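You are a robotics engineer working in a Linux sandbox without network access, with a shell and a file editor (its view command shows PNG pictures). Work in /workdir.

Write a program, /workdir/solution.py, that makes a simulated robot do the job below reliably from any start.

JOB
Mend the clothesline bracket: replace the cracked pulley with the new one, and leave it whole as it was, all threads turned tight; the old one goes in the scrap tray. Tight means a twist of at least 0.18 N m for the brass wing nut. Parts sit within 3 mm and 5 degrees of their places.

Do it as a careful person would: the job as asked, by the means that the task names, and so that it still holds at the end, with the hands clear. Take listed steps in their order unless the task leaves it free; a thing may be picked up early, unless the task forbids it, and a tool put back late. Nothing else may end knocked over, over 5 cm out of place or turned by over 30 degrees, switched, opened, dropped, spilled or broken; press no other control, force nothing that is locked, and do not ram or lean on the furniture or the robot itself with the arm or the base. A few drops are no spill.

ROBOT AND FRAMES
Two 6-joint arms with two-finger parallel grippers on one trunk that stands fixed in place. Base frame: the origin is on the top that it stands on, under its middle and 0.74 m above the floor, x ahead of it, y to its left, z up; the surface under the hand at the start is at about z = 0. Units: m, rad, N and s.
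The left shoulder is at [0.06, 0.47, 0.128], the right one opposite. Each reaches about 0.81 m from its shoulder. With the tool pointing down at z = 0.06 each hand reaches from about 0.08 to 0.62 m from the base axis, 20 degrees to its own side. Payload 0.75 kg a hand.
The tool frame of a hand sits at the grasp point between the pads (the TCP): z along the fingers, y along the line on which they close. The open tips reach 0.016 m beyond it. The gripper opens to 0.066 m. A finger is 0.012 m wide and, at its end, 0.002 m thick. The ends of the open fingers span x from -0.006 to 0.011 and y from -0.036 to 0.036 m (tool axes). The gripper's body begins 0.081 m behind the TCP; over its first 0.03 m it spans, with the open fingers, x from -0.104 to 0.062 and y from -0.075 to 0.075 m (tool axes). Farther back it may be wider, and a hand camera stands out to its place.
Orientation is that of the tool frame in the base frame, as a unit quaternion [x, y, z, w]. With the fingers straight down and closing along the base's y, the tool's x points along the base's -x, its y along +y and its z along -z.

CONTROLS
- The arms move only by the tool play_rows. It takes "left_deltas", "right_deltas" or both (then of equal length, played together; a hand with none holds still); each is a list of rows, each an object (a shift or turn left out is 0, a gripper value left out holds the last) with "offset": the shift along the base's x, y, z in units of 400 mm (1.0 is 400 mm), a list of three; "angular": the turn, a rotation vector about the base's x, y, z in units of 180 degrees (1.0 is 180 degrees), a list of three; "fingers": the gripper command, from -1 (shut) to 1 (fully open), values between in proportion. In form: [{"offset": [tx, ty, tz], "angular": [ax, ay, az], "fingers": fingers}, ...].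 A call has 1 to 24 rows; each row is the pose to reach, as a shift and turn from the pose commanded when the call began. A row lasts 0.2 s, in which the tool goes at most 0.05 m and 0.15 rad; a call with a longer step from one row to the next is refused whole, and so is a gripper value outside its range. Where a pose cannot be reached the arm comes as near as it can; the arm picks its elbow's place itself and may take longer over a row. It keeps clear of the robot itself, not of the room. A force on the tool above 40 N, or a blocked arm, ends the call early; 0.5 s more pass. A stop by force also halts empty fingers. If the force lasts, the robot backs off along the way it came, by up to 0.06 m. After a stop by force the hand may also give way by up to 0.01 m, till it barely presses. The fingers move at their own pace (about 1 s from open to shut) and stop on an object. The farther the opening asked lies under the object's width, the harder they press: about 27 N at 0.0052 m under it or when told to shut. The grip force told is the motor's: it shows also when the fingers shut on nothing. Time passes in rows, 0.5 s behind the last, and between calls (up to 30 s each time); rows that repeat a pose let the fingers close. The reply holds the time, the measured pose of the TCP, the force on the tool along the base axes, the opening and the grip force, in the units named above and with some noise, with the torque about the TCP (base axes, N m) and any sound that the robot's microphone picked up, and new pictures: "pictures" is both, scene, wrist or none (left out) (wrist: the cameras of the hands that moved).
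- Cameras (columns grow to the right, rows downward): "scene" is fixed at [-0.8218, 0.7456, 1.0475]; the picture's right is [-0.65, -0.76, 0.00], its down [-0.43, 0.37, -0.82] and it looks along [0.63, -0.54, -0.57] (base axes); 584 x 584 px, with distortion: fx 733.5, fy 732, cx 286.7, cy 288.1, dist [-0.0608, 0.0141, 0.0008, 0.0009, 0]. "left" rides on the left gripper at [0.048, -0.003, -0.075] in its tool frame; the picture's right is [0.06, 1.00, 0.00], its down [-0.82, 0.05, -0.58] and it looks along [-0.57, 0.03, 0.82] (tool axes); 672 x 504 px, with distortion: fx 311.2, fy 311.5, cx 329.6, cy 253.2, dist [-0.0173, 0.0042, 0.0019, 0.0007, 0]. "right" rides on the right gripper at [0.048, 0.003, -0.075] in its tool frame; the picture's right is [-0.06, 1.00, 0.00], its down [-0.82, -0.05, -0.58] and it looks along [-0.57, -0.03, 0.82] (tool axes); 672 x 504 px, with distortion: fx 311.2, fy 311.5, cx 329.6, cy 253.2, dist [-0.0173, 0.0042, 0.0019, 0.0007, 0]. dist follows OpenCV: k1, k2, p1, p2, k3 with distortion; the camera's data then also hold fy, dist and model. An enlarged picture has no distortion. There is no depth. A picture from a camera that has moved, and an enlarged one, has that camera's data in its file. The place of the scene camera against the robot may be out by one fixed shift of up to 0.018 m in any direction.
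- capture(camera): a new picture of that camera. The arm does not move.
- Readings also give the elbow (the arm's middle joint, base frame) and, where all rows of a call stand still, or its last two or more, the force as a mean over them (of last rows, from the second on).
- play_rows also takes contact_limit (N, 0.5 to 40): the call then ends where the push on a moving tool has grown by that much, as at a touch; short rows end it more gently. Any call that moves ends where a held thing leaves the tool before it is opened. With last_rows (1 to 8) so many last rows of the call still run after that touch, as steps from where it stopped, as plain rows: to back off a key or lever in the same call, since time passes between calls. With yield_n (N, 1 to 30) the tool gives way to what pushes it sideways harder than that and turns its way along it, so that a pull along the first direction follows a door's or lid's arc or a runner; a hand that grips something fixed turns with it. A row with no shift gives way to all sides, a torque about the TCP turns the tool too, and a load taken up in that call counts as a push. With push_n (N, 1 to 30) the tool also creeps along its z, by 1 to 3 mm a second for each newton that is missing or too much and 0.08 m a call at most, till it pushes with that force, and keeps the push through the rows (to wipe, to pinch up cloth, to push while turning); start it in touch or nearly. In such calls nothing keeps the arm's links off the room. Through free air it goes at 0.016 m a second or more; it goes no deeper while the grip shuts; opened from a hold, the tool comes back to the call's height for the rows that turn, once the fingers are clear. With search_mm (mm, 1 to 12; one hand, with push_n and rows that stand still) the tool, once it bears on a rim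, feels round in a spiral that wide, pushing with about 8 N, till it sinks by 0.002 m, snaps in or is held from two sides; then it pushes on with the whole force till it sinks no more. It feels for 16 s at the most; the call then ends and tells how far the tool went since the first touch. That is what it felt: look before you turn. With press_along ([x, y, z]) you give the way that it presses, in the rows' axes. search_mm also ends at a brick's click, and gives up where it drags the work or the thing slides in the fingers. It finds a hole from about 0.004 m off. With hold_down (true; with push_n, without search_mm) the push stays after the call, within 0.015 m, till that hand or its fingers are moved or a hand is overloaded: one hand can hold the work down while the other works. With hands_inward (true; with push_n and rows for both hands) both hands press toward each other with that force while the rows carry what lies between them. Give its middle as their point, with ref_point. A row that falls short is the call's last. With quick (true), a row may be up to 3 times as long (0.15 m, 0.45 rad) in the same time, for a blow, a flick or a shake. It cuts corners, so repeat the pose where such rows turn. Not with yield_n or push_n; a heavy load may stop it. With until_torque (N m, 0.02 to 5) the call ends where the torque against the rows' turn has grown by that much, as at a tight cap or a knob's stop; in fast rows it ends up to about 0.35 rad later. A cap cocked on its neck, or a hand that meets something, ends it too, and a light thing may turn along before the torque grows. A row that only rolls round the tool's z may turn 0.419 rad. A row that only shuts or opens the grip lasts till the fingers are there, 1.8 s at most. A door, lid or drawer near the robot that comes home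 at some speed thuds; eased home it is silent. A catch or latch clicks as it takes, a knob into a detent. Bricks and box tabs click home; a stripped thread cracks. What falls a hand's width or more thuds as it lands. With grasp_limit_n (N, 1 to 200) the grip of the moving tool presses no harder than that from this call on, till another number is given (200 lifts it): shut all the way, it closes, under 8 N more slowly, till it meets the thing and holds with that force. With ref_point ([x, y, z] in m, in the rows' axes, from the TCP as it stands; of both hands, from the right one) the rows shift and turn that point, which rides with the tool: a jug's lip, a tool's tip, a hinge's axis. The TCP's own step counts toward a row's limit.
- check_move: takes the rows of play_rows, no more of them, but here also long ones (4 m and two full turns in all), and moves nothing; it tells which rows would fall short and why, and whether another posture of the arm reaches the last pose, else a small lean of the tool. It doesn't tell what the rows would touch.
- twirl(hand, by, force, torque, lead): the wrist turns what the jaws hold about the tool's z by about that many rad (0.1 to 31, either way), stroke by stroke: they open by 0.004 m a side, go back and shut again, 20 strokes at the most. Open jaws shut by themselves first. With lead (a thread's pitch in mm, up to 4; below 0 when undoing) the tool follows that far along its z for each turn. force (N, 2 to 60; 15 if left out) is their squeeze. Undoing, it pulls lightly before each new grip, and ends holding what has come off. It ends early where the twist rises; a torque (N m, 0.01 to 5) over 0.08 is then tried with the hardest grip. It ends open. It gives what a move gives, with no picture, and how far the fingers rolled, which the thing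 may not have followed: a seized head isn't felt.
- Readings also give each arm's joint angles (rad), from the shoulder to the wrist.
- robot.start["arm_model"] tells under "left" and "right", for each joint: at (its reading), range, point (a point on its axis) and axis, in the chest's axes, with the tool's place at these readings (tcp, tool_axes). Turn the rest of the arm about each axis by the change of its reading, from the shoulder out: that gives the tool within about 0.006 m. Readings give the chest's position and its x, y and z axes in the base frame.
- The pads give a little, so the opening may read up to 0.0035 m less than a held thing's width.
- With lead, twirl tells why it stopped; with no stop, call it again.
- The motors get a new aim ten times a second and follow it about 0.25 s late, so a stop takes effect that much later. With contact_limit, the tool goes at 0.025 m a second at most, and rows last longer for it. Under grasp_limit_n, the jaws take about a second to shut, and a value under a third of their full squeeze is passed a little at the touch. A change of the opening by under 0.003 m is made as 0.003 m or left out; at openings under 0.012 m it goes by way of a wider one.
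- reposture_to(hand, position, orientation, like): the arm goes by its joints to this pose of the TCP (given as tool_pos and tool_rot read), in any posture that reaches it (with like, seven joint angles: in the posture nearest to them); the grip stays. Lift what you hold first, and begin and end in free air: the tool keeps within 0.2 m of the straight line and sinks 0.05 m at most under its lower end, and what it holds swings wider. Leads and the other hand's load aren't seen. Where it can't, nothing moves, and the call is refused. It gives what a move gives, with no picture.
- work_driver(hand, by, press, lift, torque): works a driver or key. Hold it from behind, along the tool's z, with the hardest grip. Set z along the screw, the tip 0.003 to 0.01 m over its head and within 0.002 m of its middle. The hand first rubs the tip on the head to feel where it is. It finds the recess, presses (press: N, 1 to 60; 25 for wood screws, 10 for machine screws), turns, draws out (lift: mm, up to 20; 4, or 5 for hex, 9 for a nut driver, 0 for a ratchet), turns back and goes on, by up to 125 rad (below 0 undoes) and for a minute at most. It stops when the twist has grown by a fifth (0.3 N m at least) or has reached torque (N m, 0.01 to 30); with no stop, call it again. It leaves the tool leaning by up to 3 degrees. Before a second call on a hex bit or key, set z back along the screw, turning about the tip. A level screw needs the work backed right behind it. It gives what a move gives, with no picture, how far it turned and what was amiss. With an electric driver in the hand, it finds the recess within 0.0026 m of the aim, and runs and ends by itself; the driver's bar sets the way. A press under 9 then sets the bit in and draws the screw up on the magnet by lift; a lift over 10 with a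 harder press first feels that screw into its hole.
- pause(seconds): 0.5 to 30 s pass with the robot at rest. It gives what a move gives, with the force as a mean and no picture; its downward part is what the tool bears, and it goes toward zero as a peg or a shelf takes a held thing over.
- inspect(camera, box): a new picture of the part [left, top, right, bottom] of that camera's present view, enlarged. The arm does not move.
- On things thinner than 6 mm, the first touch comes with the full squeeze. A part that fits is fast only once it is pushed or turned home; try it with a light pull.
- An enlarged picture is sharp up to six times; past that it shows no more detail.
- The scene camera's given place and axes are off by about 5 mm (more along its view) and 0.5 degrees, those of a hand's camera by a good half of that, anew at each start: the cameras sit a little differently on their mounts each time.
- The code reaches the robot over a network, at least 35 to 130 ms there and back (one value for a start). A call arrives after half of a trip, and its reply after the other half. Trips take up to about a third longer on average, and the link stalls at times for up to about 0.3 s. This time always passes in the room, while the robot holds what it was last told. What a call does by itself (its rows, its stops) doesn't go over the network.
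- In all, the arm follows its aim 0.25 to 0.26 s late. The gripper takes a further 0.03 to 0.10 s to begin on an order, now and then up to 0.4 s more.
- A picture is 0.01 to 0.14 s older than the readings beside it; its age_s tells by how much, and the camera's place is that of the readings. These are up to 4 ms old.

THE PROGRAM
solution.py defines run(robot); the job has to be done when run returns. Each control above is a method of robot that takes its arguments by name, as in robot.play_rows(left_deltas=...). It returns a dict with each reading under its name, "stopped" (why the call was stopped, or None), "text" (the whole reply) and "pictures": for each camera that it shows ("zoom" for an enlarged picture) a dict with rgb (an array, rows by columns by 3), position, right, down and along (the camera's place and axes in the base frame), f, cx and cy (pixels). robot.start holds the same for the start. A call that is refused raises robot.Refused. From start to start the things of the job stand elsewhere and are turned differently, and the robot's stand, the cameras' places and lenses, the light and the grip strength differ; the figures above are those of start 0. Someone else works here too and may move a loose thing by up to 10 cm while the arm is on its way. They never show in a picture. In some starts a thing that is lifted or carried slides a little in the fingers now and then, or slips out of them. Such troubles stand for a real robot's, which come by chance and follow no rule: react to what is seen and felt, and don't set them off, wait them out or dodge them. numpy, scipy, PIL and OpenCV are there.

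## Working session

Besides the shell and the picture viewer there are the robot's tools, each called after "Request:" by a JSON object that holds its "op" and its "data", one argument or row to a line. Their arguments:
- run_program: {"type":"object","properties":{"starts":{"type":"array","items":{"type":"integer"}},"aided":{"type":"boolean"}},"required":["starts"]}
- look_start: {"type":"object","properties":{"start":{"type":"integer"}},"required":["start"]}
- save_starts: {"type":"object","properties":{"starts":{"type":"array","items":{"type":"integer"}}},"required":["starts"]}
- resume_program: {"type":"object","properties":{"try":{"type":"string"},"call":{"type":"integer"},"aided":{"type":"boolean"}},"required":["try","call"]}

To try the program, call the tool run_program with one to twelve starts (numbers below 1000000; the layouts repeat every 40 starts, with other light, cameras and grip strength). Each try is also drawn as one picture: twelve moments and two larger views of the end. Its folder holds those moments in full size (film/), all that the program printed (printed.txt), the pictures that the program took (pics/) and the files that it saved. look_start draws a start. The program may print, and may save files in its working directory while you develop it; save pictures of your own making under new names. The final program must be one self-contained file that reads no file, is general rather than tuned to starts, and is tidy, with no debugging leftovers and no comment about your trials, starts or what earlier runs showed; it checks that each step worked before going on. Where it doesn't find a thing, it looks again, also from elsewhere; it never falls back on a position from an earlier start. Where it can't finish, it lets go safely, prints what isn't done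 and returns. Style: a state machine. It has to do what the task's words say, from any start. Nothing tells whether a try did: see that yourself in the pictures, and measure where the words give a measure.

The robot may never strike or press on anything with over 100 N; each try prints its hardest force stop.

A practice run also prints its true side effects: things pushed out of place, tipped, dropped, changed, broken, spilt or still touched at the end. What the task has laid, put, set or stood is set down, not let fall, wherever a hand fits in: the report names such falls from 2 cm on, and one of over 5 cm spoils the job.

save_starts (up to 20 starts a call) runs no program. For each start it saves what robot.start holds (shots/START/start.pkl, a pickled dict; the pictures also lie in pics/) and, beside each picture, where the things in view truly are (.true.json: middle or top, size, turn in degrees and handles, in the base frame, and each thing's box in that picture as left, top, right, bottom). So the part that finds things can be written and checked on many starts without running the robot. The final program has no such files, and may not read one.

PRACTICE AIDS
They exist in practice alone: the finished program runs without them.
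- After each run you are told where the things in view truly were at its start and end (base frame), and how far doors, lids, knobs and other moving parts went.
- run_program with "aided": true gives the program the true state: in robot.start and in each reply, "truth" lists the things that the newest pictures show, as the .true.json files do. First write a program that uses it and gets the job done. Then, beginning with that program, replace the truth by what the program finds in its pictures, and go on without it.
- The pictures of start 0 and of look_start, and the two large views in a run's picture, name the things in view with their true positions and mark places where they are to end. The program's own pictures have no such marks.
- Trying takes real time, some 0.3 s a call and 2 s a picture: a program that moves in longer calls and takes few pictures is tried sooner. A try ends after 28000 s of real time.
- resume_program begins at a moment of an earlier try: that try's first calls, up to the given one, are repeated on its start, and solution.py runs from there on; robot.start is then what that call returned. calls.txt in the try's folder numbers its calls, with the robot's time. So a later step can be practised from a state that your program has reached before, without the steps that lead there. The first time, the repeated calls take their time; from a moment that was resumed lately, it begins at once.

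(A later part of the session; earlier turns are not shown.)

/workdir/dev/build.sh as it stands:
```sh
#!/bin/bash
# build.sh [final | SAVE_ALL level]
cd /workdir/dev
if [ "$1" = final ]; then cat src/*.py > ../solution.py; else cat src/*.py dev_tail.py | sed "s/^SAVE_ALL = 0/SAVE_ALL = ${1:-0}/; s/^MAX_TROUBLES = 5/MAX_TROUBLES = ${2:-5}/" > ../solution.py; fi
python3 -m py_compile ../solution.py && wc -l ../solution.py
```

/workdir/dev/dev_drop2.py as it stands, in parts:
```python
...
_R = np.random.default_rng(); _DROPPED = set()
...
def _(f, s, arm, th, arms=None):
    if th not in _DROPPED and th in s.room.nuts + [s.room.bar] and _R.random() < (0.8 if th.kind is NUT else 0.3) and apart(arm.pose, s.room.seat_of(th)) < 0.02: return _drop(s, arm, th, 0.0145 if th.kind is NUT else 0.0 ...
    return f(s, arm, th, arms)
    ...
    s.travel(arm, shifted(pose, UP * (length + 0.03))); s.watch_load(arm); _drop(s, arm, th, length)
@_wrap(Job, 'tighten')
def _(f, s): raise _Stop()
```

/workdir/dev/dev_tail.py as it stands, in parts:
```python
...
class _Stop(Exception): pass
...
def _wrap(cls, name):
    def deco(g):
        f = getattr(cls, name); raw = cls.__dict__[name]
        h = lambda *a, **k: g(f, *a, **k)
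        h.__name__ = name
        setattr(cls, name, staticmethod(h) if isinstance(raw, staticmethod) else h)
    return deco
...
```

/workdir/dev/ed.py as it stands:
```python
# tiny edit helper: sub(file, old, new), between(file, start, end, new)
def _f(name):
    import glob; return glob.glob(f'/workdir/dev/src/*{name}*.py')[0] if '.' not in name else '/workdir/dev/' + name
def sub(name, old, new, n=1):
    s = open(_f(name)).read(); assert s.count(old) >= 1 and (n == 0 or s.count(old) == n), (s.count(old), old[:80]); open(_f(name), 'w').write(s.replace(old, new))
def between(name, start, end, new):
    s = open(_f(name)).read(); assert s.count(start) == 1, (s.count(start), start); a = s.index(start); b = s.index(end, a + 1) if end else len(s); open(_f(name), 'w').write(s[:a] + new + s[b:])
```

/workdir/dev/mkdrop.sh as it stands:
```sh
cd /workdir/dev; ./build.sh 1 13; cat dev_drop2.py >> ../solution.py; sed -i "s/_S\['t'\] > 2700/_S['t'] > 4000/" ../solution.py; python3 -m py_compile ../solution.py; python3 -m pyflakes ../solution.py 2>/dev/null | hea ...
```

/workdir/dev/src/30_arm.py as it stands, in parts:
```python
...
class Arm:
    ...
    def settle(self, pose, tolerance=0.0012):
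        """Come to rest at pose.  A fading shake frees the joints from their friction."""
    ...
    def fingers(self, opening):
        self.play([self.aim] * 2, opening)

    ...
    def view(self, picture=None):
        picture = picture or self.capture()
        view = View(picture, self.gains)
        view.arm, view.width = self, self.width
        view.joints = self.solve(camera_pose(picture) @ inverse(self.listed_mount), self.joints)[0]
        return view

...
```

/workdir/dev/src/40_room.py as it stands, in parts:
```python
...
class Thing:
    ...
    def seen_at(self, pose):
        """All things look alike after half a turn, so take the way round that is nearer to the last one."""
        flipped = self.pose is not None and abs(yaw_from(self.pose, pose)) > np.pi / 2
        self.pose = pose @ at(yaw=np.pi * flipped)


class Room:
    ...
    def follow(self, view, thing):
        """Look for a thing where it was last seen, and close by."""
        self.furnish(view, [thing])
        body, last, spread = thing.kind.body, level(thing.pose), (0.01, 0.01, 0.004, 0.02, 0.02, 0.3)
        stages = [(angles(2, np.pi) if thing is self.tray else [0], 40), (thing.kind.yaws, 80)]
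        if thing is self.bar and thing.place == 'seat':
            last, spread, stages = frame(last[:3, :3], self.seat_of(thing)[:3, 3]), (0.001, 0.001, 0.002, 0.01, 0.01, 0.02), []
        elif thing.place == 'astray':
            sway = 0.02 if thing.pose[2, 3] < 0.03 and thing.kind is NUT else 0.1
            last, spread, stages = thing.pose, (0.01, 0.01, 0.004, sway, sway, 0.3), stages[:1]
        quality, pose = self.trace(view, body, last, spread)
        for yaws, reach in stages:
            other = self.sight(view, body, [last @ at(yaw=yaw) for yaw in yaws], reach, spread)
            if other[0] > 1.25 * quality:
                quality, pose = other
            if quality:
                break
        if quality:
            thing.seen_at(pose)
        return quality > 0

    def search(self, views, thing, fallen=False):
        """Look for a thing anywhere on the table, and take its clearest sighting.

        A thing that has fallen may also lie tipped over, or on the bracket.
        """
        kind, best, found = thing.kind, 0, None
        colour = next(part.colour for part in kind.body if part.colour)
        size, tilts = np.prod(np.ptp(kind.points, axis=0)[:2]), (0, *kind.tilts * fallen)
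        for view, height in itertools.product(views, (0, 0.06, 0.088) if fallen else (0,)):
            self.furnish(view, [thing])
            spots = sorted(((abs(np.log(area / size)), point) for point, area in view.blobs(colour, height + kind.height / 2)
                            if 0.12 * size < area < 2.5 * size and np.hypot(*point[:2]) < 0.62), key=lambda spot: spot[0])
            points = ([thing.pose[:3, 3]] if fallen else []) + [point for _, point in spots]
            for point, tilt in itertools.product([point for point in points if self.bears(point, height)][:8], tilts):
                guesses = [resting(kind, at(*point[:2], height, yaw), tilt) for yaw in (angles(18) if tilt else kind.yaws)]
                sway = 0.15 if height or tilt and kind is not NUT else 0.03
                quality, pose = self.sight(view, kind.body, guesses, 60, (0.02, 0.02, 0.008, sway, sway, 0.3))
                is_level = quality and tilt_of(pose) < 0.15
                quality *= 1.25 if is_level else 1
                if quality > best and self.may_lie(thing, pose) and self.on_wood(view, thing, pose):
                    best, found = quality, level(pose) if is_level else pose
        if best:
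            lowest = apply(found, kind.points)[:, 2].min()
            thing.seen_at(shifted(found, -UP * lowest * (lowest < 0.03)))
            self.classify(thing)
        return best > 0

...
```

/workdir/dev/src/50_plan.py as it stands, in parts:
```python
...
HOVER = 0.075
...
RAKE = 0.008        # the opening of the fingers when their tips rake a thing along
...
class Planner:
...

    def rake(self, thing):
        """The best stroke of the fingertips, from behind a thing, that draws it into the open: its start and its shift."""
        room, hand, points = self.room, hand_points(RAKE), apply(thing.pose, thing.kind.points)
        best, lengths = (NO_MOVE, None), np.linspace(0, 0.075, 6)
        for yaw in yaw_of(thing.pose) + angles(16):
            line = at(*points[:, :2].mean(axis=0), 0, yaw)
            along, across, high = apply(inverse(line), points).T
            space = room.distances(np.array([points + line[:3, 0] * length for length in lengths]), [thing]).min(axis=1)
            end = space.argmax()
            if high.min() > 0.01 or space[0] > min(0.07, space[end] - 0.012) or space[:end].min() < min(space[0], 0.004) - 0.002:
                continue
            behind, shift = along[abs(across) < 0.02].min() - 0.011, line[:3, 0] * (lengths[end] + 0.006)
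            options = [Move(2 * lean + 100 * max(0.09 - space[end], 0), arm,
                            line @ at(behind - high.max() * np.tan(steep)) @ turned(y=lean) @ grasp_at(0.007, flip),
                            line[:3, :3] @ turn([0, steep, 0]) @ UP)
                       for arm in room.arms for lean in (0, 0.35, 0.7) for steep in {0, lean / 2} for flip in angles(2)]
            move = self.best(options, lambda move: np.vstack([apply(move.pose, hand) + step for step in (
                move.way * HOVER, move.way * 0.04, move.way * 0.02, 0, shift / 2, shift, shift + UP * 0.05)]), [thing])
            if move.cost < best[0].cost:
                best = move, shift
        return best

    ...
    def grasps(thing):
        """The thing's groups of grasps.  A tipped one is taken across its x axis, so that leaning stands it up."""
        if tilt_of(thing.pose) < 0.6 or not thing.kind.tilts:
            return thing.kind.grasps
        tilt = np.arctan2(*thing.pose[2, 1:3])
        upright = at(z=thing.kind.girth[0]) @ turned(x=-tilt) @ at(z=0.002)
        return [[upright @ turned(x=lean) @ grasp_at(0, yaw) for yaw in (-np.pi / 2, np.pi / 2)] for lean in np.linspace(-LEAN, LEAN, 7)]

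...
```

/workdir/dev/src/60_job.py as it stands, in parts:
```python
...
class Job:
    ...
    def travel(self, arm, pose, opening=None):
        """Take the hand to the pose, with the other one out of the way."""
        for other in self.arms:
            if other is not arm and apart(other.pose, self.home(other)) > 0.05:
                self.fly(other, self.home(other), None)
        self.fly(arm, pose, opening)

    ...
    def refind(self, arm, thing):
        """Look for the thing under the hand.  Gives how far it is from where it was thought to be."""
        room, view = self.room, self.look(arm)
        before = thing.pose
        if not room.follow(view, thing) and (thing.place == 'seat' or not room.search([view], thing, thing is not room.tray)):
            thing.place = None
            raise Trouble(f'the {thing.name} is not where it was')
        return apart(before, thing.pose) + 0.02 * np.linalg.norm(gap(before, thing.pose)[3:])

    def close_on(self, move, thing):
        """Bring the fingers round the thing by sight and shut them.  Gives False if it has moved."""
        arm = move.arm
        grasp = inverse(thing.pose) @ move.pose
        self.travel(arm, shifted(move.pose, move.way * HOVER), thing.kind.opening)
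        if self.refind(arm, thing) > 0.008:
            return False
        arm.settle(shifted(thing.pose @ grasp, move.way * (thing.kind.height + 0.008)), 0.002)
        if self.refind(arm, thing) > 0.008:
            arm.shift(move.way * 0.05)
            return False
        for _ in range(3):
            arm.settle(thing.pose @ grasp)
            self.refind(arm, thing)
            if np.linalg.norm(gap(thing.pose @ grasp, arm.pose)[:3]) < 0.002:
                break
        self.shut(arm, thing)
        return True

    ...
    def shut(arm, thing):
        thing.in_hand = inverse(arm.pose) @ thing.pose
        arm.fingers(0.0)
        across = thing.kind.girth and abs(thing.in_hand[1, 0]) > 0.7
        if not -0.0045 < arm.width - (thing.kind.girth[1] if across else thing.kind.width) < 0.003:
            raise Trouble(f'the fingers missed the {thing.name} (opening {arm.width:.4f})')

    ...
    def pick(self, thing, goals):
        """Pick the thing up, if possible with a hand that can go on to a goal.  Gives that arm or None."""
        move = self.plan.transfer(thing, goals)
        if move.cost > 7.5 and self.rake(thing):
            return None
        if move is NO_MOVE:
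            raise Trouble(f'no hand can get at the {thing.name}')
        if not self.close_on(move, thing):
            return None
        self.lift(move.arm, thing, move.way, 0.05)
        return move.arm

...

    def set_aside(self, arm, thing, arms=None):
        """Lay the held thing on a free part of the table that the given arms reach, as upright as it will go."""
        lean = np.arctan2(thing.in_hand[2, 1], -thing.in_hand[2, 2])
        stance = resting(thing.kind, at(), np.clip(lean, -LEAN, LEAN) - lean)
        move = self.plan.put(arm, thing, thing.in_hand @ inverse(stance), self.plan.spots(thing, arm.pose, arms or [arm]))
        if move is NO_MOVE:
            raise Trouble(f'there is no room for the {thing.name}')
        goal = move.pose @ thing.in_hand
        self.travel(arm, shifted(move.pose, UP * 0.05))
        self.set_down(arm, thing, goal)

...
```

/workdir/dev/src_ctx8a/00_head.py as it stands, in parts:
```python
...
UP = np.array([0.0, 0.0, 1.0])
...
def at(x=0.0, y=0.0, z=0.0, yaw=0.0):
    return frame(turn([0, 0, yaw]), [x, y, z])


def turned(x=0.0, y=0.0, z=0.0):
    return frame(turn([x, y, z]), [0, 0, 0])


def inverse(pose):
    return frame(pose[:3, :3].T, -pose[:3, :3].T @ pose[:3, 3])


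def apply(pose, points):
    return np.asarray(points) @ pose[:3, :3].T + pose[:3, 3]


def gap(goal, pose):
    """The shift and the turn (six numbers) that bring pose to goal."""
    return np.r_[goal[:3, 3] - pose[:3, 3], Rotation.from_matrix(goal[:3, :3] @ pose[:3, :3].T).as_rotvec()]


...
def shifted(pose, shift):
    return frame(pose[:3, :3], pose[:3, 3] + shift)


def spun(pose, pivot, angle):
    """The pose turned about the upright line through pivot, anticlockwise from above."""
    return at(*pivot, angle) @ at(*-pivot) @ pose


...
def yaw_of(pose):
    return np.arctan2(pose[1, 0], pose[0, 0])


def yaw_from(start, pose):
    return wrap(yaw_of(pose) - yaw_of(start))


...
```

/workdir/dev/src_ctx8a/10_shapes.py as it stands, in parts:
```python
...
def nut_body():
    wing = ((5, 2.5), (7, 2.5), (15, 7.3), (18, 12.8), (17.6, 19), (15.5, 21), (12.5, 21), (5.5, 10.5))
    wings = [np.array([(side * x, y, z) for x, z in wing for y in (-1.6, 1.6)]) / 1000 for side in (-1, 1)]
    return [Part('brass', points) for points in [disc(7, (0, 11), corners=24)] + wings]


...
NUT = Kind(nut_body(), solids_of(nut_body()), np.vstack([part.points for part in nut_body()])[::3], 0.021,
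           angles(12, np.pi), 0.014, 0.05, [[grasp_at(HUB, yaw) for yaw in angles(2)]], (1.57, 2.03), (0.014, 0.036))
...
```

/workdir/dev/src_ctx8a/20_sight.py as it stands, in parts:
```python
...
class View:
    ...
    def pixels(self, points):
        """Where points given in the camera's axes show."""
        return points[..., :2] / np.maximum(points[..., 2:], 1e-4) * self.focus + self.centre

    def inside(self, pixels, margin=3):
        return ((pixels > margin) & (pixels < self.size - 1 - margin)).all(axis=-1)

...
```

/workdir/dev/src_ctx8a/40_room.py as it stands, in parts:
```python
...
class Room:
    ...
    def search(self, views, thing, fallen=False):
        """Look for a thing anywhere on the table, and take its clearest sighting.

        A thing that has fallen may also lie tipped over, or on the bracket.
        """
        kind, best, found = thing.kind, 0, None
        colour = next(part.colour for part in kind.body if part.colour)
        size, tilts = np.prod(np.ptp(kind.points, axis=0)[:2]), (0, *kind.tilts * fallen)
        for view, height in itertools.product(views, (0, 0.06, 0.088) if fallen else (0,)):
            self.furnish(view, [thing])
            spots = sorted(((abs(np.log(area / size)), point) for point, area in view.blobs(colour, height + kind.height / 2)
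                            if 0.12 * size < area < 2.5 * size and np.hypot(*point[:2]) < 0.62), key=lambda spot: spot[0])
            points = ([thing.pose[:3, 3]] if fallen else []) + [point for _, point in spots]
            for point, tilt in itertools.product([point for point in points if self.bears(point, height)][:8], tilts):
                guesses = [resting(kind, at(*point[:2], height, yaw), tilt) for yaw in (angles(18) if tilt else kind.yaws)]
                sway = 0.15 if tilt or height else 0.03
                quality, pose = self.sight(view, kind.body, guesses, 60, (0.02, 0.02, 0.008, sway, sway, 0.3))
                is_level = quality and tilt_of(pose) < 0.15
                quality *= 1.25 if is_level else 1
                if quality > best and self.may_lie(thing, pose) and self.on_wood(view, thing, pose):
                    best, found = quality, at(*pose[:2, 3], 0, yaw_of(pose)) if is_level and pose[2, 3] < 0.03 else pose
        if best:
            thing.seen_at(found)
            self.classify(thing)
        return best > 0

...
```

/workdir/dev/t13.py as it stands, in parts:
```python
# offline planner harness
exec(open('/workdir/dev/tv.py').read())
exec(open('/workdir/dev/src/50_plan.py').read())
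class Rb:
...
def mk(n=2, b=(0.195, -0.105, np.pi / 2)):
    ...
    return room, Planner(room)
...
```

```bash
cd /workdir; L() { awk -v a=$2 -v b=$3 '$1>=a && $1<=b' runs/$1/dbg.txt | grep -v -E 'check:|route' | cut -c1-215; }; L 033_start49 150 172;  L 033_start49 305 329; echo; L 033_start45 755 798; echo; L 033_start46 535 552;  L 033_start46 715 730
```

```text
 152  309.7    align right True ['0.92/305'] [2.1, 3.1, -0.9] [0.3, -0.2, 0.0]
 152  309.7   search wing nut True astray 0.14/5 [247.7, -222.2, 9.2] y-75 t88.0 TRUE [272.0, -224.0, 7.0] y-80 t90 err [-14.1, 4.4, 2.5]
 157  324.8    align right True ['0.88/119'] [-0.5, -1.9, 1.7] [-0.5, 0.6, 0.3]
 157  324.8   search wing nut True astray 0.25/32 [258.9, -224.1, 7.1] y-75 t83.4 TRUE [272.0, -224.0, 7.0] y-80 t90 err [-2.9, 2.1, 1.3]
 157  324.8 ## lay_aside wing nut
 161  324.8  plan transfer right 6.49 [278.8, -224.8, 20.8] y-159 t27.0 [ 0.33 -0.31  0.89] 0.3s
 166  344.9    align right False ['1.00/14'] [0.0, 0.0, 0.0] [0.0, 0.0, 0.0]
 166  344.9   follow wing nut True ['0.87/75', '0.86/73'] [259.9, -224.4, 0.9] y-78 t83.9 d [1.0, -0.2, -6.3] tool [15.2, -2.5, 102.0] TRUE [272.0, -224.0, 7.0] y-80 t90 err [-1.8, 1.4, -5.0]
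 168  353.1    settle 2 [289.6, -234.9, 40.1] y-162 t27.3 [0.9, -0.3, -0.6] F [0.3, -0.7, -1.5]
 169  353.1    align right False ['0.00/0'] [0.0, 0.0, 0.0] [0.0, 0.0, 0.0]
 169  353.1   follow wing nut True ['0.88/100', '0.89/101'] [260.3, -222.0, 1.2] y-78 t83.7 d [0.4, 2.4, 0.3] tool [15.9, 3.4, 47.6] TRUE [272.0, -224.0, 7.0] y-80 t90 err [-1.4, 3.7, -4.7]
 170  357.4    play right 16 {} [289.8, -229.6, 27.7] F [-3.0, -9.6, 22.2] Tz -0.08 w 0.0498 
 170  357.4 ## lay_aside: the right hand bears on something
 171  358.4    play right 2 {} [289.8, -229.6, 27.7] F [-3.3, -10.0, 20.8] Tz -0.1 w 0.0498 
 172  360.1    rise in tool axes [14.2, 16.7, -27.2] F [-0.2, -0.4, -3.7]
 172  360.1 ## find wing nut
 309  527.7  plan transfer right 6.24 [292.3, -287.0, 17.2] y-79 t41.8 [0. 0. 1.] 0.3s
 314  542.3    align right False ['0.64/33'] [0.0, 0.0, 0.0] [0.0, 0.0, 0.0]
 314  542.3   follow wing nut True ['0.61/63', '0.74/80'] [285.1, -263.1, 11.7] y14 t116.8 d [-3.5, 5.4, 0.8] tool [39.9, 6.9, 79.7] TRUE [285.0, -278.0, 6.0] y-170 t116 err [2.3, 5.8, 0.9]
 316  550.4    settle 2 [289.7, -281.5, 46.7] y-77 t42.6 [-0.9, 0.4, 0.5] F [1.3, 0.0, -1.9]
 317  550.4    align right False ['0.31/21'] [0.0, 0.0, 0.0] [0.0, 0.0, 0.0]
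 317  550.4   follow wing nut True ['0.80/106', '0.80/105'] [285.8, -263.1, 13.5] y15 t118.3 d [0.7, -0.0, 1.8] tool [9.7, -0.3, 36.3] TRUE [285.0, -278.0, 6.0] y-170 t116 err [3.1, 5.9, 2.5]
 320  561.7    settle 3 [290.7, -281.6, 19.1] y-76 t44.1 [0.7, 1.4, 2.4] F [-0.8, 0.1, 9.0]
 321  561.7    align right False ['0.28/34'] [0.0, 0.0, 0.0] [0.0, 0.0, 0.0]
 321  561.7   follow wing nut True ['0.88/114', '0.88/114'] [285.9, -262.8, 13.8] y13 t119.3 d [0.1, 0.4, 0.4] tool [-7.4, 2.4, 17.5] TRUE [285.0, -278.0, 6.0] y-170 t116 err [3.0, 6.3, 2.7]
 324  572.6    settle 3 [290.1, -281.5, 19.1] y-77 t45.1 [0.6, 1.5, 2.0] F [-2.1, 4.6, 15.5]
 325  572.6    align right False ['0.28/32'] [0.0, 0.0, 0.0] [0.0, 0.0, 0.0]
 325  572.6   follow wing nut True ['0.81/107', '0.84/112'] [285.8, -262.6, 14.2] y13 t120.2 d [-0.2, 0.1, 0.3] tool [-7.4, 2.2, 17.0] TRUE [285.0, -278.0, 6.0] y-170 t116 err [2.8, 6.5, 2.9]
 328  583.5 ## lay_aside: the right hand bears on something

 758 1478.2    align right False ['0.00/0'] [0.0, 0.0, 0.0] [0.0, 0.0, 0.0]
 758 1478.2   follow wing nut True ['0.23/26', '0.82/89'] [36.4, 187.3, 4.1] y43 t92.9 d [-1.4, -1.8, -9.9] tool [37.6, -8.7, 86.1] TRUE [53.0, 177.0, 7.0] y-137 t90 err [-9.6, 2.5, -3.4]
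 761 1489.5    settle 3 [52.5, 174.1, 44.3] y-60 t45.1 [0.6, 0.1, -0.5] F [0.2, 4.7, -1.2]
 762 1489.5    align right False ['0.00/0'] [0.0, 0.0, 0.0] [0.0, 0.0, 0.0]
 762 1489.5   follow wing nut True ['0.89/109', '0.87/106'] [35.1, 187.4, 4.3] y43 t92.5 d [-1.3, 0.2, 0.2] tool [9.3, -5.4, 44.5] TRUE [53.0, 177.0, 7.0] y-137 t90 err [-10.7, 2.7, -3.2]
 765 1500.7    settle 3 [51.5, 174.7, 15.6] y-61 t45.1 [-0.8, 1.0, 7.9] F [-0.5, -2.3, 6.4]
 766 1500.7    align right False ['0.00/0'] [0.0, 0.0, 0.0] [0.0, 0.0, 0.0]
 766 1500.7   follow wing nut True ['0.72/91', '0.71/89'] [35.6, 186.6, 4.9] y43 t90.9 d [0.4, -0.8, 0.6] tool [-2.2, -1.4, 27.3] TRUE [53.0, 177.0, 7.0] y-137 t90 err [-10.3, 1.9, -2.3]
 769 1511.3    settle 3 [51.8, 174.1, 16.7] y-61 t43.7 [-1.1, 2.4, 6.8] F [0.7, 6.8, 12.1]
 770 1511.3    align right False ['0.00/0'] [0.0, 0.0, 0.0] [0.0, 0.0, 0.0]
 770 1511.3   follow wing nut True ['0.80/102', '0.81/103'] [35.6, 186.7, 4.7] y43 t90.7 d [0.1, 0.1, -0.2] tool [-2.1, -1.3, 26.9] TRUE [53.0, 177.0, 7.0] y-137 t90 err [-10.3, 2.0, -2.4]
 773 1521.9    settle 3 [51.8, 174.2, 16.6] y-61 t43.5 [-1.1, 2.5, 6.9] F [-0.4, 2.5, 17.0]
 774 1521.9    align right False ['0.00/0'] [0.0, 0.0, 0.0] [0.0, 0.0, 0.0]
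 774 1521.9   follow wing nut True ['0.82/103', '0.83/104'] [35.5, 186.7, 4.6] y42 t90.6 d [-0.1, -0.1, -0.0] tool [-2.0, -1.1, 27.0] TRUE [53.0, 177.0, 7.0] y-137 t90 err [-10.4, 1.9, -2.5]
 776 1526.3    play right 9 {'contact_limit': 22} [63.3, 162.5, 23.4] F [-1.2, -5.7, -2.2] Tz 0.01 w 0.0351 
 776 1526.3    shift [0.0, 0.0, 50.0] -> [1.0, -16.7, 2.0] F [-1.2, -5.7, -2.2] w 0.0351 True
 777 1526.3   hold wing nut True ['0.73/88'] [-5.0, 0.9, 28.5] y-94 t46.8 w 0.0351 at [38.2, 170.9, 4.6] y45 t84.9 TRUE [57.0, 161.0, 9.0] y-133 t86 err [-11.3, 2.7, -3.5]
 779 1526.3  plan put none 0.2s
 779 1526.3 ## lay_aside: there is no room for the wing nut
 784 1534.3  plan put right 0.28 [329.1, -387.5, 25.2] y175 t41.8 [0. 0. 1.] 0.1s
 787 1537.7    align right False ['0.00/0'] [0.0, 0.0, 0.0] [0.0, 0.0, 0.0]
 787 1537.7   hold wing nut True ['0.93/114'] [-4.6, 1.4, 26.7] y-94 t131.4 w 0.0351 at [315.9, -394.3, 25.1] y-92 t3.3 TRUE [313.0, -395.0, 38.0] y86 t4 err [2.3, 0.6, -2.4]
 790 1548.9    settle 3 [328.9, -387.2, 57.1] y174 t43.7 [-0.5, -1.2, -1.4] F [1.5, -0.2, -1.7]
 791 1552.7    settle 1 [328.9, -387.2, 27.1] y174 t43.7 [0.4, 0.4, 0.6] F [3.0, 0.3, -0.2]
 792 1553.9    shift [-0.0, -0.0, -8.0] -> [1.9, 0.2, -4.7] F [0.7, 0.7, 2.2] w 0.0351 True
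 793 1555.7    play right 7 {'contact_limit': 1} [329.5, -387.6, 18.8] F [2.7, 0.4, -0.2] Tz 0.02 w 0.0351 ['stopped in row 5 (right hand): the force on the tool changed by as much as was asked; the commanded pose n
 793 1555.7    shift [-0.0, -0.0, -6.0] -> [0.3, -0.2, -2.6] F [2.7, 0.4, -0.2] w 0.0351 False
 795 1558.5    rise in tool axes [35.8, -4.2, -33.1] F [-0.3, -0.4, -3.0]
 796 1558.5    align right False ['0.00/0'] [0.0, 0.0, 0.0] [0.0, 0.0, 0.0]
 796 1558.5   follow wing nut True ['0.99/79', '0.99/79'] [317.9, -386.7, -1.1] y-91 t0.4 d [1.0, -0.2, 1.3] tool [-42.2, 5.0, 57.7] TRUE [314.0, -387.0, 11.0] y88 t0 err [3.8, 0.4, -1.6]
 798 1561.4 ## Not done: the wing nut is not in its place; the wing nut is not in its place; the new pulley is not in its place; a wing nut is not tight; a wing nut is not tight; the cracked pulley is not in the scr
 798 1561.4 bracket [192.6, -100.3, 0.0] y90 t0.0 [array([-0.0062, -0.0069, -0.0083,  0.0128,  0.0738, -0.0096,  0.0001,  0.0004,  0.0006]), array([ 0.0129,  0.0048, -0.0169, -0.0144,  0.0165, -0.0106, -0.0001, -0.0

 542 1043.5  plan transfer right 0.24 [195.5, -99.6, 96.2] y178 t0.0 [0. 0. 1.] 0.7s
 545 1050.5    align right True ['0.99/162'] [-0.6, 0.1, -0.2] [-0.1, -0.2, 0.0]
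 545 1050.5   follow new pulley True ['0.93/111', '0.93/114'] [193.2, -100.0, 76.7] y176 t3.8 d [-0.0, -0.5, -0.5] tool [0.3, -1.8, 99.6] TRUE [190.0, -107.0, 88.0] y-5 t38 err [2.8, 6.6, -2.3]
 546 1055.1    settle 1 [194.6, -101.0, 121.8] y176 t3.8 [0.5, -0.7, -0.3] F [-0.5, 0.0, -0.8]
 547 1055.1    align right True ['0.94/144'] [-1.2, 0.7, -0.4] [-0.3, -0.4, 0.1]
 547 1055.1   follow new pulley True ['0.73/104', '0.74/107'] [192.9, -101.3, 77.5] y-180 t5.4 d [-0.3, -1.3, 0.8] tool [2.2, -0.3, 43.5] TRUE [190.0, -107.0, 88.0] y-5 t38 err [2.1, 5.6, -1.5]
 548 1059.5    settle 1 [193.4, -101.5, 96.7] y-180 t5.4 [-0.4, 0.4, 1.0] F [0.4, -0.2, -1.8]
 549 1059.5    align right True ['0.73/110'] [-0.1, -0.4, -1.4] [0.0, -0.1, 0.0]
 549 1059.5   follow new pulley False ['0.40/76', '0.35/70'] [192.9, -101.3, 77.5] y-180 t5.4 d [0.0, 0.0, 0.0] tool [1.9, -0.7, 18.8] TRUE [190.0, -107.0, 88.0] y-5 t38 err [2.1, 5.6, -1.5]
 549 1059.5   search new pulley True astray 0.09/36 [197.9, -99.0, 78.8] y121 t39.4 TRUE [190.0, -107.0, 88.0] y-5 t38 err [2.6, 5.9, -2.3]
 549 1059.5 ## lay_aside: the right hand cannot reach [ 0.188 -0.105  0.094]
 551 1066.3    rise in tool axes [-3.0, -1.3, -41.7] F [-0.8, -1.3, -3.5]
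 551 1066.3 ## find new pulley
 715 1337.6    align right False ['0.00/0'] [0.0, 0.0, 0.0] [0.0, 0.0, 0.0]
 715 1337.6   follow wing nut True ['0.95/70', '0.97/71'] [294.5, -384.8, 2.1] y-63 t0.5 d [4.3, 4.7, 2.1] tool [1.4, 2.1, 99.9] TRUE [287.0, -391.0, 11.0] y117 t0 err [7.6, 6.2, 1.6]
 717 1345.3    settle 2 [295.8, -386.8, 51.1] y117 t0.5 [-0.7, 0.3, 0.5] F [-0.3, 0.6, 2.1]
 718 1345.3    align right False ['0.00/0'] [0.0, 0.0, 0.0] [0.0, 0.0, 0.0]
 718 1345.3   follow wing nut True ['0.93/87', '0.91/86'] [295.3, -386.4, 1.1] y-63 t0.6 d [0.7, -1.6, -1.0] tool [0.7, 0.9, 50.3] TRUE [287.0, -391.0, 11.0] y117 t0 err [8.4, 4.6, 0.6]
 719 1349.4    settle 1 [296.5, -388.4, 21.1] y117 t0.6 [-0.1, -0.4, -0.3] F [1.4, 0.3, -0.2]
 720 1349.4    align right False ['0.00/0'] [0.0, 0.0, 0.0] [0.0, 0.0, 0.0]
 720 1349.4   follow wing nut True ['0.96/111', '0.96/111'] [295.9, -386.8, 1.4] y-63 t0.6 d [0.6, -0.4, 0.3] tool [3.0, 0.9, 19.8] TRUE [287.0, -391.0, 11.0] y117 t0 err [9.0, 4.1, 0.9]
 722 1353.8    play right 9 {'contact_limit': 22} [287.1, -397.7, 64.1] F [-0.2, -0.2, -3.5] Tz 0.0 w 0.0133 
 722 1353.8    shift [0.0, 0.0, 50.0] -> [-3.3, -0.8, 46.3] F [-0.2, -0.2, -3.5] w 0.0133 True
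 723 1353.8   hold wing nut True ['0.90/105'] [3.5, -0.2, 19.6] y180 t0.6 w 0.0133 at [291.7, -387.6, 47.9] y-63 t2.3 TRUE [284.0, -392.0, 56.0] y117 t2 err [8.1, 4.4, 2.4]
 724 1353.8  plan put right 1.30 [195.8, -192.7, 107.7] y90 t0.6 [0. 0. 1.] 0.1s
 728 1358.1    align right True ['0.93/157'] [-0.9, -0.6, -1.2] [0.4, 0.4, -0.1]
 728 1358.1   hold wing nut True ['0.76/89'] [3.2, -0.2, 20.8] y153 t1.8 w 0.0126 at [198.9, -194.9, 126.9] y-63 t0.2 TRUE [197.0, -200.0, 137.0] y117 t2 err [1.9, 5.1, 0.4]
 728 1358.1    offset [3.3, -5.8, 38.9]
 728 1358.1 ## mount: the right hand cannot reach [ 0.195 -0.192  0.129]
 729 1359.9    rise in tool axes [0.2, 0.1, -25.2] F [0.6, -0.4, -3.3]
 730 1359.9  plan put right 0.41 [317.8, -197.7, 20.9] y63 t1.8 [0. 0. 1.] 0.1s
```

```bash
cd /workdir/dev; python3 - <<'E'
from ed import *
sub('room', "sway = 0.15 if height or tilt and kind is not NUT else 0.03", "sway = 0.15 if tilt or height else 0.03")
sub('room', """            sway = 0.02 if thing.pose[2, 3] < 0.03 and thing.kind is NUT else 0.1
            last, spread, stages = thing.pose, (0.01, 0.01, 0.004, sway, sway, 0.3), stages[:1]
""", """            last, spread, stages = thing.pose, (0.01, 0.01, 0.006, 0.12, 0.12, 0.3), stages[:1]
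""")
sub('room', """        if quality:
            thing.seen_at(pose)
        return quality > 0
""", """        if quality and thing.place == 'astray' and last[2, 3] < 0.03:
            # On the table it keeps its tilt; a change comes from the slack of a leaning hand.
            old, new = (apply(each, thing.kind.points).mean(axis=0) for each in (last, pose))
            pose = shifted(spun(last, old, yaw_from(last, pose)), new - old)
        if quality:
            thing.seen_at(pose)
        return quality > 0
""")
sub('shapes', """    wing = ((5, 2.5), (7, 2.5), (15, 7.3), (18, 12.8), (17.6, 19), (15.5, 21), (12.5, 21), (5.5, 10.5))
""", """    wing = ((5, 2.8), (10, 3.9), (14.7, 7.7), (18, 12.5), (18, 18.7), (15.5, 20.8), (12.3, 21), (10.8, 19.5), (5.5, 10.5))
""")
sub('plan', """        tilt = np.arctan2(*thing.pose[2, 1:3])
        upright = at(z=thing.kind.girth[0]) @ turned(x=-tilt) @ at(z=0.002)
""", """        x, y, z = apply(thing.pose, UP * thing.kind.girth[0])
        upright = inverse(thing.pose) @ at(x, y, max(z, apply(thing.pose, thing.kind.points)[:, 2].min() + 0.007) + 0.002, yaw_of(thing.pose))
""")
sub('job', """        before = thing.pose
        if not room.follow(view, thing) and (""", """        before = thing.pose
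        if thing.kind is NUT and not view.inside(view.pixels(apply(inverse(view.pose), before[:3, 3])), 50):
            return 0.0
        if not room.follow(view, thing) and (""")
between('job', """        arm.settle(shifted(thing.pose @ grasp, move.way * (thing.kind.height + 0.008)), 0.002)
""", "        self.shut(arm, thing)\n        return True", """        for height in (thing.kind.height + 0.008, 0, 0, 0):
            arm.settle(shifted(thing.pose @ grasp, move.way * height), 0.002 if height else 0.0012)
            if self.refind(arm, thing) > 0.008:
                arm.shift(move.way * 0.05)
                return False
            if np.linalg.norm(gap(thing.pose @ grasp, arm.pose)[:3]) < 0.002 or arm.force[2] > 8 and not height:
                break
""")
sub('job', "if move.cost > 7.5 and self.rake(thing):", "if move.cost > 5 and self.rake(thing, move.cost + 2):")
between('job', "    def rake(self, thing):", "    def set_aside", '''    def rake(self, thing, worth):
        """Draw a thing that lies hard by others into the open.  Gives False if that costs more than it is worth."""
        move, shift = self.plan.rake(thing)
        if move.cost >= worth:
            return False
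        arm, before, start = move.arm, thing.pose, shifted(move.pose, move.way * 0.03)
        self.travel(arm, shifted(move.pose, move.way * HOVER), 0.05)
        arm.settle(start, 0.003)
        if self.refind(arm, thing) < 0.015:
            arm.fingers(RAKE)
            arm.settle(shifted(start, gap(thing.pose, before)[:3]), 0.002)
            arm.shift(-move.way * 0.03, 0.005, contact_limit=10)
            arm.shift(shift, 0.01, contact_limit=15)
            thing.pose, thing.place = shifted(thing.pose, shift), None
        arm.shift(move.way * 0.05)
        return True

''')
sub('dev_drop2.py', """@_wrap(Job, 'tighten')""", """@_wrap(Job, 'lay_aside')
def _(f, s):
    if s.thing is s.room.bar and s.thing.place == 'seat' and _R.random() < 0.5: raise _Stop()
    return f(s)
@_wrap(Job, 'tighten')""")
sub('dev_drop2.py', "(0.8 if th.kind is NUT else 0.3)", "(1 if th.kind is NUT else 1)")
E
python3 t13.py | head -3; bash mkdrop.sh
```

```text
(0.33, -0.2)  r42/ 2.4 r42/ 2.4 r42/ 2.4 r42/ 2.6 r42/ 2.8 r42/ 2.9 r42/ 2.6 r28/ 4.9 r28/ 4.9 r14/ 5.4 r28/ 4.6 r28/ 4.6
(0.33, 0)  r42/ 2.4 r42/ 2.5 r42/ 3.4 l 0/ 7.7 l42/ 3.4 l42/ 2.5 l42/ 2.6 l28/ 4.4 l28/ 5.5 l14/ 5.9 r14/ 5.7 r28/ 5.4
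(0.3, -0.35)  r42/ 2.7 r42/ 2.4 r42/ 2.4 r42/ 2.3 r42/ 2.4 r42/ 2.4 r42/ 3.2 r28/ 4.4 r28/ 4.5 r28/ 4.7 r28/ 5.0 r42/ 3.8
1757 ../solution.py
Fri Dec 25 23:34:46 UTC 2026
```

Request:
{"op": "run_program", "data": {
  "starts": [41,42,45,49,92,48],
  "aided": true
}}

```text
start 41: the program ran to its end; ended at 1735 s after 933 calls; force stops 0; side effects: tendedero pulley is still touched; picture: runs/034_start41/film.png
truly, at the start (base frame, m): pulley middle [0.195, -0.015, 0.068], turned -90.0 degrees; pulley middle [0.233, -0.379, 0.009], turned 146.0 degrees; pulley middle [0.195, -0.195, 0.068], turned -90.0 degrees; keeper bar middle [0.195, -0.105, 0.083], turned -90.0 degrees; brass wing nut middle [0.195, -0.015, 0.099], turned -90.0 degrees; brass wing nut middle [0.195, -0.195, 0.099], turned -90.0 degrees; cracked pulley middle [0.195, -0.105, 0.068], turned -90.0 degrees; scrap tray top [0.23, 0.195, 0.004], turned -86.0 degrees; leaflet middle [0.453, -0.192, 0.133], turned -96.0 degrees; scrap tray middle [0.23, 0.195, 0.014], turned -86.0 degrees
truly, at the end (base frame, m): pulley middle [0.195, -0.015, 0.068], turned -90.0 degrees; pulley middle [0.172, -0.1, 0.082], turned -42.0 degrees; pulley middle [0.195, -0.195, 0.068], turned -90.0 degrees; keeper bar middle [0.098, -0.147, 0.005], turned 90.0 degrees; brass wing nut middle [0.172, 0.005, 0.011], turned -138.0 degrees; brass wing nut middle [0.037, -0.2, 0.011], turned -133.0 degrees; cracked pulley middle [0.226, 0.199, 0.013], turned -176.0 degrees; scrap tray top [0.23, 0.195, 0.004], turned -86.0 degrees; leaflet middle [0.453, -0.192, 0.133], turned -96.0 degrees; scrap tray middle [0.23, 0.195, 0.014], turned -86.0 degrees
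153 unscrew: DROPPED the wing nut
178 lay_aside: the wing nut is not where it was
228 lay_aside: the wing nut is not where it was
279 lay_aside: the wing nut is not where it was
319 lay_aside: the wing nut is not where it was
370 lay_aside: the wing nut is not where it was
434 lay_aside: the wing nut is not where it was
535 lay_aside: the wing nut slipped in the fingers
603 lay_aside: the wing nut slipped in the fingers
739 unscrew: DROPPED the wing nut
766 lay_aside: DROPPED the keeper bar
839 scrap: DROPPED the cracked pulley
933 mount: DROPPED the new pulley
calls 933 time 1734.9

start 42: the program ran to its end; ended at 842 s after 394 calls; force stops 0; side effects: none; picture: runs/034_start42/film.png
truly, at the start (base frame, m): pulley middle [0.195, -0.015, 0.068], turned -90.0 degrees; pulley middle [0.179, -0.377, 0.009], turned 133.0 degrees; pulley middle [0.195, -0.195, 0.068], turned -90.0 degrees; keeper bar middle [0.195, -0.105, 0.083], turned -90.0 degrees; brass wing nut middle [0.195, -0.015, 0.099], turned -90.0 degrees; brass wing nut middle [0.195, -0.195, 0.099], turned -90.0 degrees; cracked pulley middle [0.195, -0.105, 0.068], turned -90.0 degrees; scrap tray top [0.23, 0.195, 0.004], turned -86.0 degrees; leaflet middle [0.419, -0.163, 0.133], turned -83.0 degrees; scrap tray middle [0.23, 0.195, 0.014], turned -86.0 degrees
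truly, at the end (base frame, m): pulley middle [0.195, -0.015, 0.068], turned -90.0 degrees; pulley middle [0.179, -0.377, 0.009], turned 133.0 degrees; pulley middle [0.195, -0.195, 0.068], turned -90.0 degrees; keeper bar middle [0.195, -0.105, 0.083], turned -90.0 degrees; brass wing nut middle [0.29, -0.017, 0.015], turned -164.0 degrees; brass wing nut middle [0.077, -0.156, 0.011], turned -90.0 degrees; cracked pulley middle [0.195, -0.105, 0.068], turned -90.0 degrees; scrap tray top [0.23, 0.195, 0.004], turned -86.0 degrees; leaflet middle [0.419, -0.163, 0.133], turned -83.0 degrees; scrap tray middle [0.23, 0.195, 0.014], turned -86.0 degrees
162 unscrew: DROPPED the wing nut
187 unscrew: the right arm fell short: stopped in row 16 (right hand): the held thing left the tool; the commanded pose is now the measured one
350 unscrew: DROPPED the wing nut
calls 394 time 842.2

start 45: the program ran to its end; ended at 2374 s after 926 calls; force stops 3, the hardest at 45 N; side effects: none; picture: runs/034_start45/film.png
truly, at the start (base frame, m): pulley middle [0.195, -0.015, 0.068], turned -90.0 degrees; pulley middle [0.312, -0.244, 0.009], turned 135.0 degrees; pulley middle [0.195, -0.195, 0.068], turned -90.0 degrees; keeper bar middle [0.195, -0.105, 0.083], turned -90.0 degrees; brass wing nut middle [0.195, -0.015, 0.099], turned -90.0 degrees; brass wing nut middle [0.195, -0.195, 0.099], turned -90.0 degrees; cracked pulley middle [0.195, -0.105, 0.068], turned -90.0 degrees; scrap tray top [0.23, 0.195, 0.004], turned -86.0 degrees; leaflet middle [0.487, 0.026, 0.133], turned -85.0 degrees; scrap tray middle [0.23, 0.195, 0.014], turned -86.0 degrees
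truly, at the end (base frame, m): pulley middle [0.195, -0.015, 0.068], turned -90.0 degrees; pulley middle [0.195, -0.195, 0.068], turned -90.0 degrees; keeper bar middle [0.195, -0.105, 0.083], turned -90.0 degrees; brass wing nut middle [0.195, -0.015, 0.099], turned -88.0 degrees; brass wing nut middle [0.046, -0.265, 0.006], turned 97.0 degrees; cracked pulley middle [0.195, -0.105, 0.068], turned -90.0 degrees; scrap tray top [0.23, 0.195, 0.004], turned -86.0 degrees; scrap tray middle [0.23, 0.195, 0.014], turned -86.0 degrees; leaflet middle [0.487, 0.026, 0.133], turned -85.0 degrees
160 unscrew: DROPPED the wing nut
194 lay_aside: the fingers missed the wing nut (opening 0.0126)
261 lay_aside: the wing nut is not where it was
318 lay_aside: the wing nut is not where it was
467 find: the wing nut is not in sight
629 find: the wing nut is not in sight
792 find: the wing nut is not in sight
863 lay_aside: the wing nut slipped in the fingers
867 recover: the wing nut slipped in the fingers
895 lay_aside: the wing nut slipped in the fingers
899 recover: the wing nut slipped in the fingers
922 lay_aside: the wing nut slipped in the fingers
926 recover: the right arm fell short: stopped in row 2 (right hand): the force on the tool passed its limit at 45 N (the readings are from after the stop); the commanded pose is now the measured one
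calls 926 time 2374.0

start 49: the program ran to its end; ended at 1841 s after 910 calls; force stops 0; side effects: none; picture: runs/034_start49/film.png
truly, at the start (base frame, m): pulley middle [0.195, -0.015, 0.068], turned -90.0 degrees; pulley middle [0.099, -0.153, 0.009], turned 137.0 degrees; pulley middle [0.195, -0.195, 0.068], turned -90.0 degrees; keeper bar middle [0.195, -0.105, 0.083], turned -90.0 degrees; brass wing nut middle [0.195, -0.015, 0.099], turned -90.0 degrees; brass wing nut middle [0.195, -0.195, 0.099], turned -90.0 degrees; cracked pulley middle [0.195, -0.105, 0.068], turned -90.0 degrees; scrap tray top [0.23, 0.195, 0.004], turned -86.0 degrees; leaflet middle [0.49, -0.16, 0.133], turned -71.0 degrees; scrap tray middle [0.23, 0.195, 0.014], turned -86.0 degrees
truly, at the end (base frame, m): pulley middle [0.195, -0.015, 0.068], turned -90.0 degrees; pulley middle [0.195, -0.105, 0.068], turned -150.0 degrees; pulley middle [0.195, -0.194, 0.068], turned -90.0 degrees; keeper bar middle [0.195, -0.104, 0.083], turned -90.0 degrees; brass wing nut middle [-0.016, -0.062, 0.011], turned -168.0 degrees; brass wing nut middle [0.195, -0.195, 0.105], turned -91.0 degrees; cracked pulley middle [0.228, 0.198, 0.013], turned -174.0 degrees; scrap tray top [0.23, 0.195, 0.004], turned -86.0 degrees; scrap tray middle [0.23, 0.195, 0.014], turned -86.0 degrees
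148 unscrew: DROPPED the wing nut
195 lay_aside: the fingers missed the wing nut (opening 0.0224)
362 unscrew: DROPPED the wing nut
474 lay_aside: DROPPED the keeper bar
539 scrap: DROPPED the cracked pulley
644 mount: DROPPED the new pulley
820 lay_aside: no hand can get at the wing nut
832 mount: no hand can get at the wing nut
846 mount: no hand can get at the wing nut
864 mount: no hand can get at the wing nut
882 lay_aside: no hand can get at the wing nut
896 mount: no hand can get at the wing nut
910 mount: no hand can get at the wing nut
calls 910 time 1841.3

start 92: the program ran to its end; ended at 1210 s after 587 calls; force stops 0; side effects: none; picture: runs/034_start92/film.png
truly, at the start (base frame, m): pulley middle [0.295, -0.015, 0.068], turned -90.0 degrees; pulley middle [0.263, -0.407, 0.009], turned -49.0 degrees; pulley middle [0.295, -0.195, 0.068], turned -90.0 degrees; keeper bar middle [0.295, -0.105, 0.083], turned -90.0 degrees; brass wing nut middle [0.295, -0.015, 0.099], turned -90.0 degrees; brass wing nut middle [0.295, -0.195, 0.099], turned -90.0 degrees; cracked pulley middle [0.295, -0.105, 0.068], turned -90.0 degrees; scrap tray top [0.33, 0.195, 0.004], turned -86.0 degrees; scrap tray middle [0.33, 0.195, 0.014], turned -86.0 degrees; leaflet middle [0.593, -0.068, 0.133], turned -82.0 degrees
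truly, at the end (base frame, m): pulley middle [0.295, -0.015, 0.068], turned -90.0 degrees; pulley middle [0.263, -0.407, 0.009], turned -49.0 degrees; pulley middle [0.295, -0.195, 0.068], turned -90.0 degrees; keeper bar middle [0.295, -0.105, 0.083], turned -90.0 degrees; brass wing nut middle [0.412, -0.204, 0.011], turned 0.0 degrees; brass wing nut middle [0.42, -0.272, 0.011], turned 0.0 degrees; cracked pulley middle [0.295, -0.105, 0.068], turned -90.0 degrees; scrap tray top [0.33, 0.195, 0.004], turned -86.0 degrees; leaflet middle [0.593, -0.068, 0.133], turned -82.0 degrees; scrap tray middle [0.33, 0.195, 0.014], turned -86.0 degrees
167 unscrew: DROPPED the wing nut
435 unscrew: DROPPED the wing nut
467 lay_aside: the fingers missed the wing nut (opening 0.0000)
calls 587 time 1209.6

start 48: the program ran to its end; ended at 903 s after 399 calls; force stops 0; side effects: none; picture: runs/034_start48/film.png
truly, at the start (base frame, m): pulley middle [0.195, -0.015, 0.068], turned -90.0 degrees; pulley middle [0.068, -0.257, 0.009], turned 135.0 degrees; pulley middle [0.195, -0.195, 0.068], turned -90.0 degrees; keeper bar middle [0.195, -0.105, 0.083], turned -90.0 degrees; brass wing nut middle [0.195, -0.015, 0.099], turned -90.0 degrees; brass wing nut middle [0.195, -0.195, 0.099], turned -90.0 degrees; cracked pulley middle [0.195, -0.105, 0.068], turned -90.0 degrees; scrap tray top [0.23, 0.195, 0.004], turned -86.0 degrees; leaflet middle [0.432, -0.155, 0.133], turned -69.0 degrees; scrap tray middle [0.23, 0.195, 0.014], turned -86.0 degrees
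truly, at the end (base frame, m): pulley middle [0.195, -0.015, 0.068], turned -90.0 degrees; pulley middle [0.195, -0.195, 0.068], turned -90.0 degrees; keeper bar middle [0.195, -0.105, 0.083], turned -90.0 degrees; brass wing nut middle [0.095, -0.073, 0.011], turned 0.0 degrees; brass wing nut middle [0.101, -0.143, 0.011], turned -6.0 degrees; cracked pulley middle [0.195, -0.105, 0.068], turned -90.0 degrees; scrap tray top [0.23, 0.195, 0.004], turned -86.0 degrees; scrap tray middle [0.23, 0.195, 0.014], turned -86.0 degrees; leaflet middle [0.432, -0.155, 0.133], turned -69.0 degrees
153 unscrew: DROPPED the wing nut
348 unscrew: DROPPED the wing nut
calls 399 time 902.4
```

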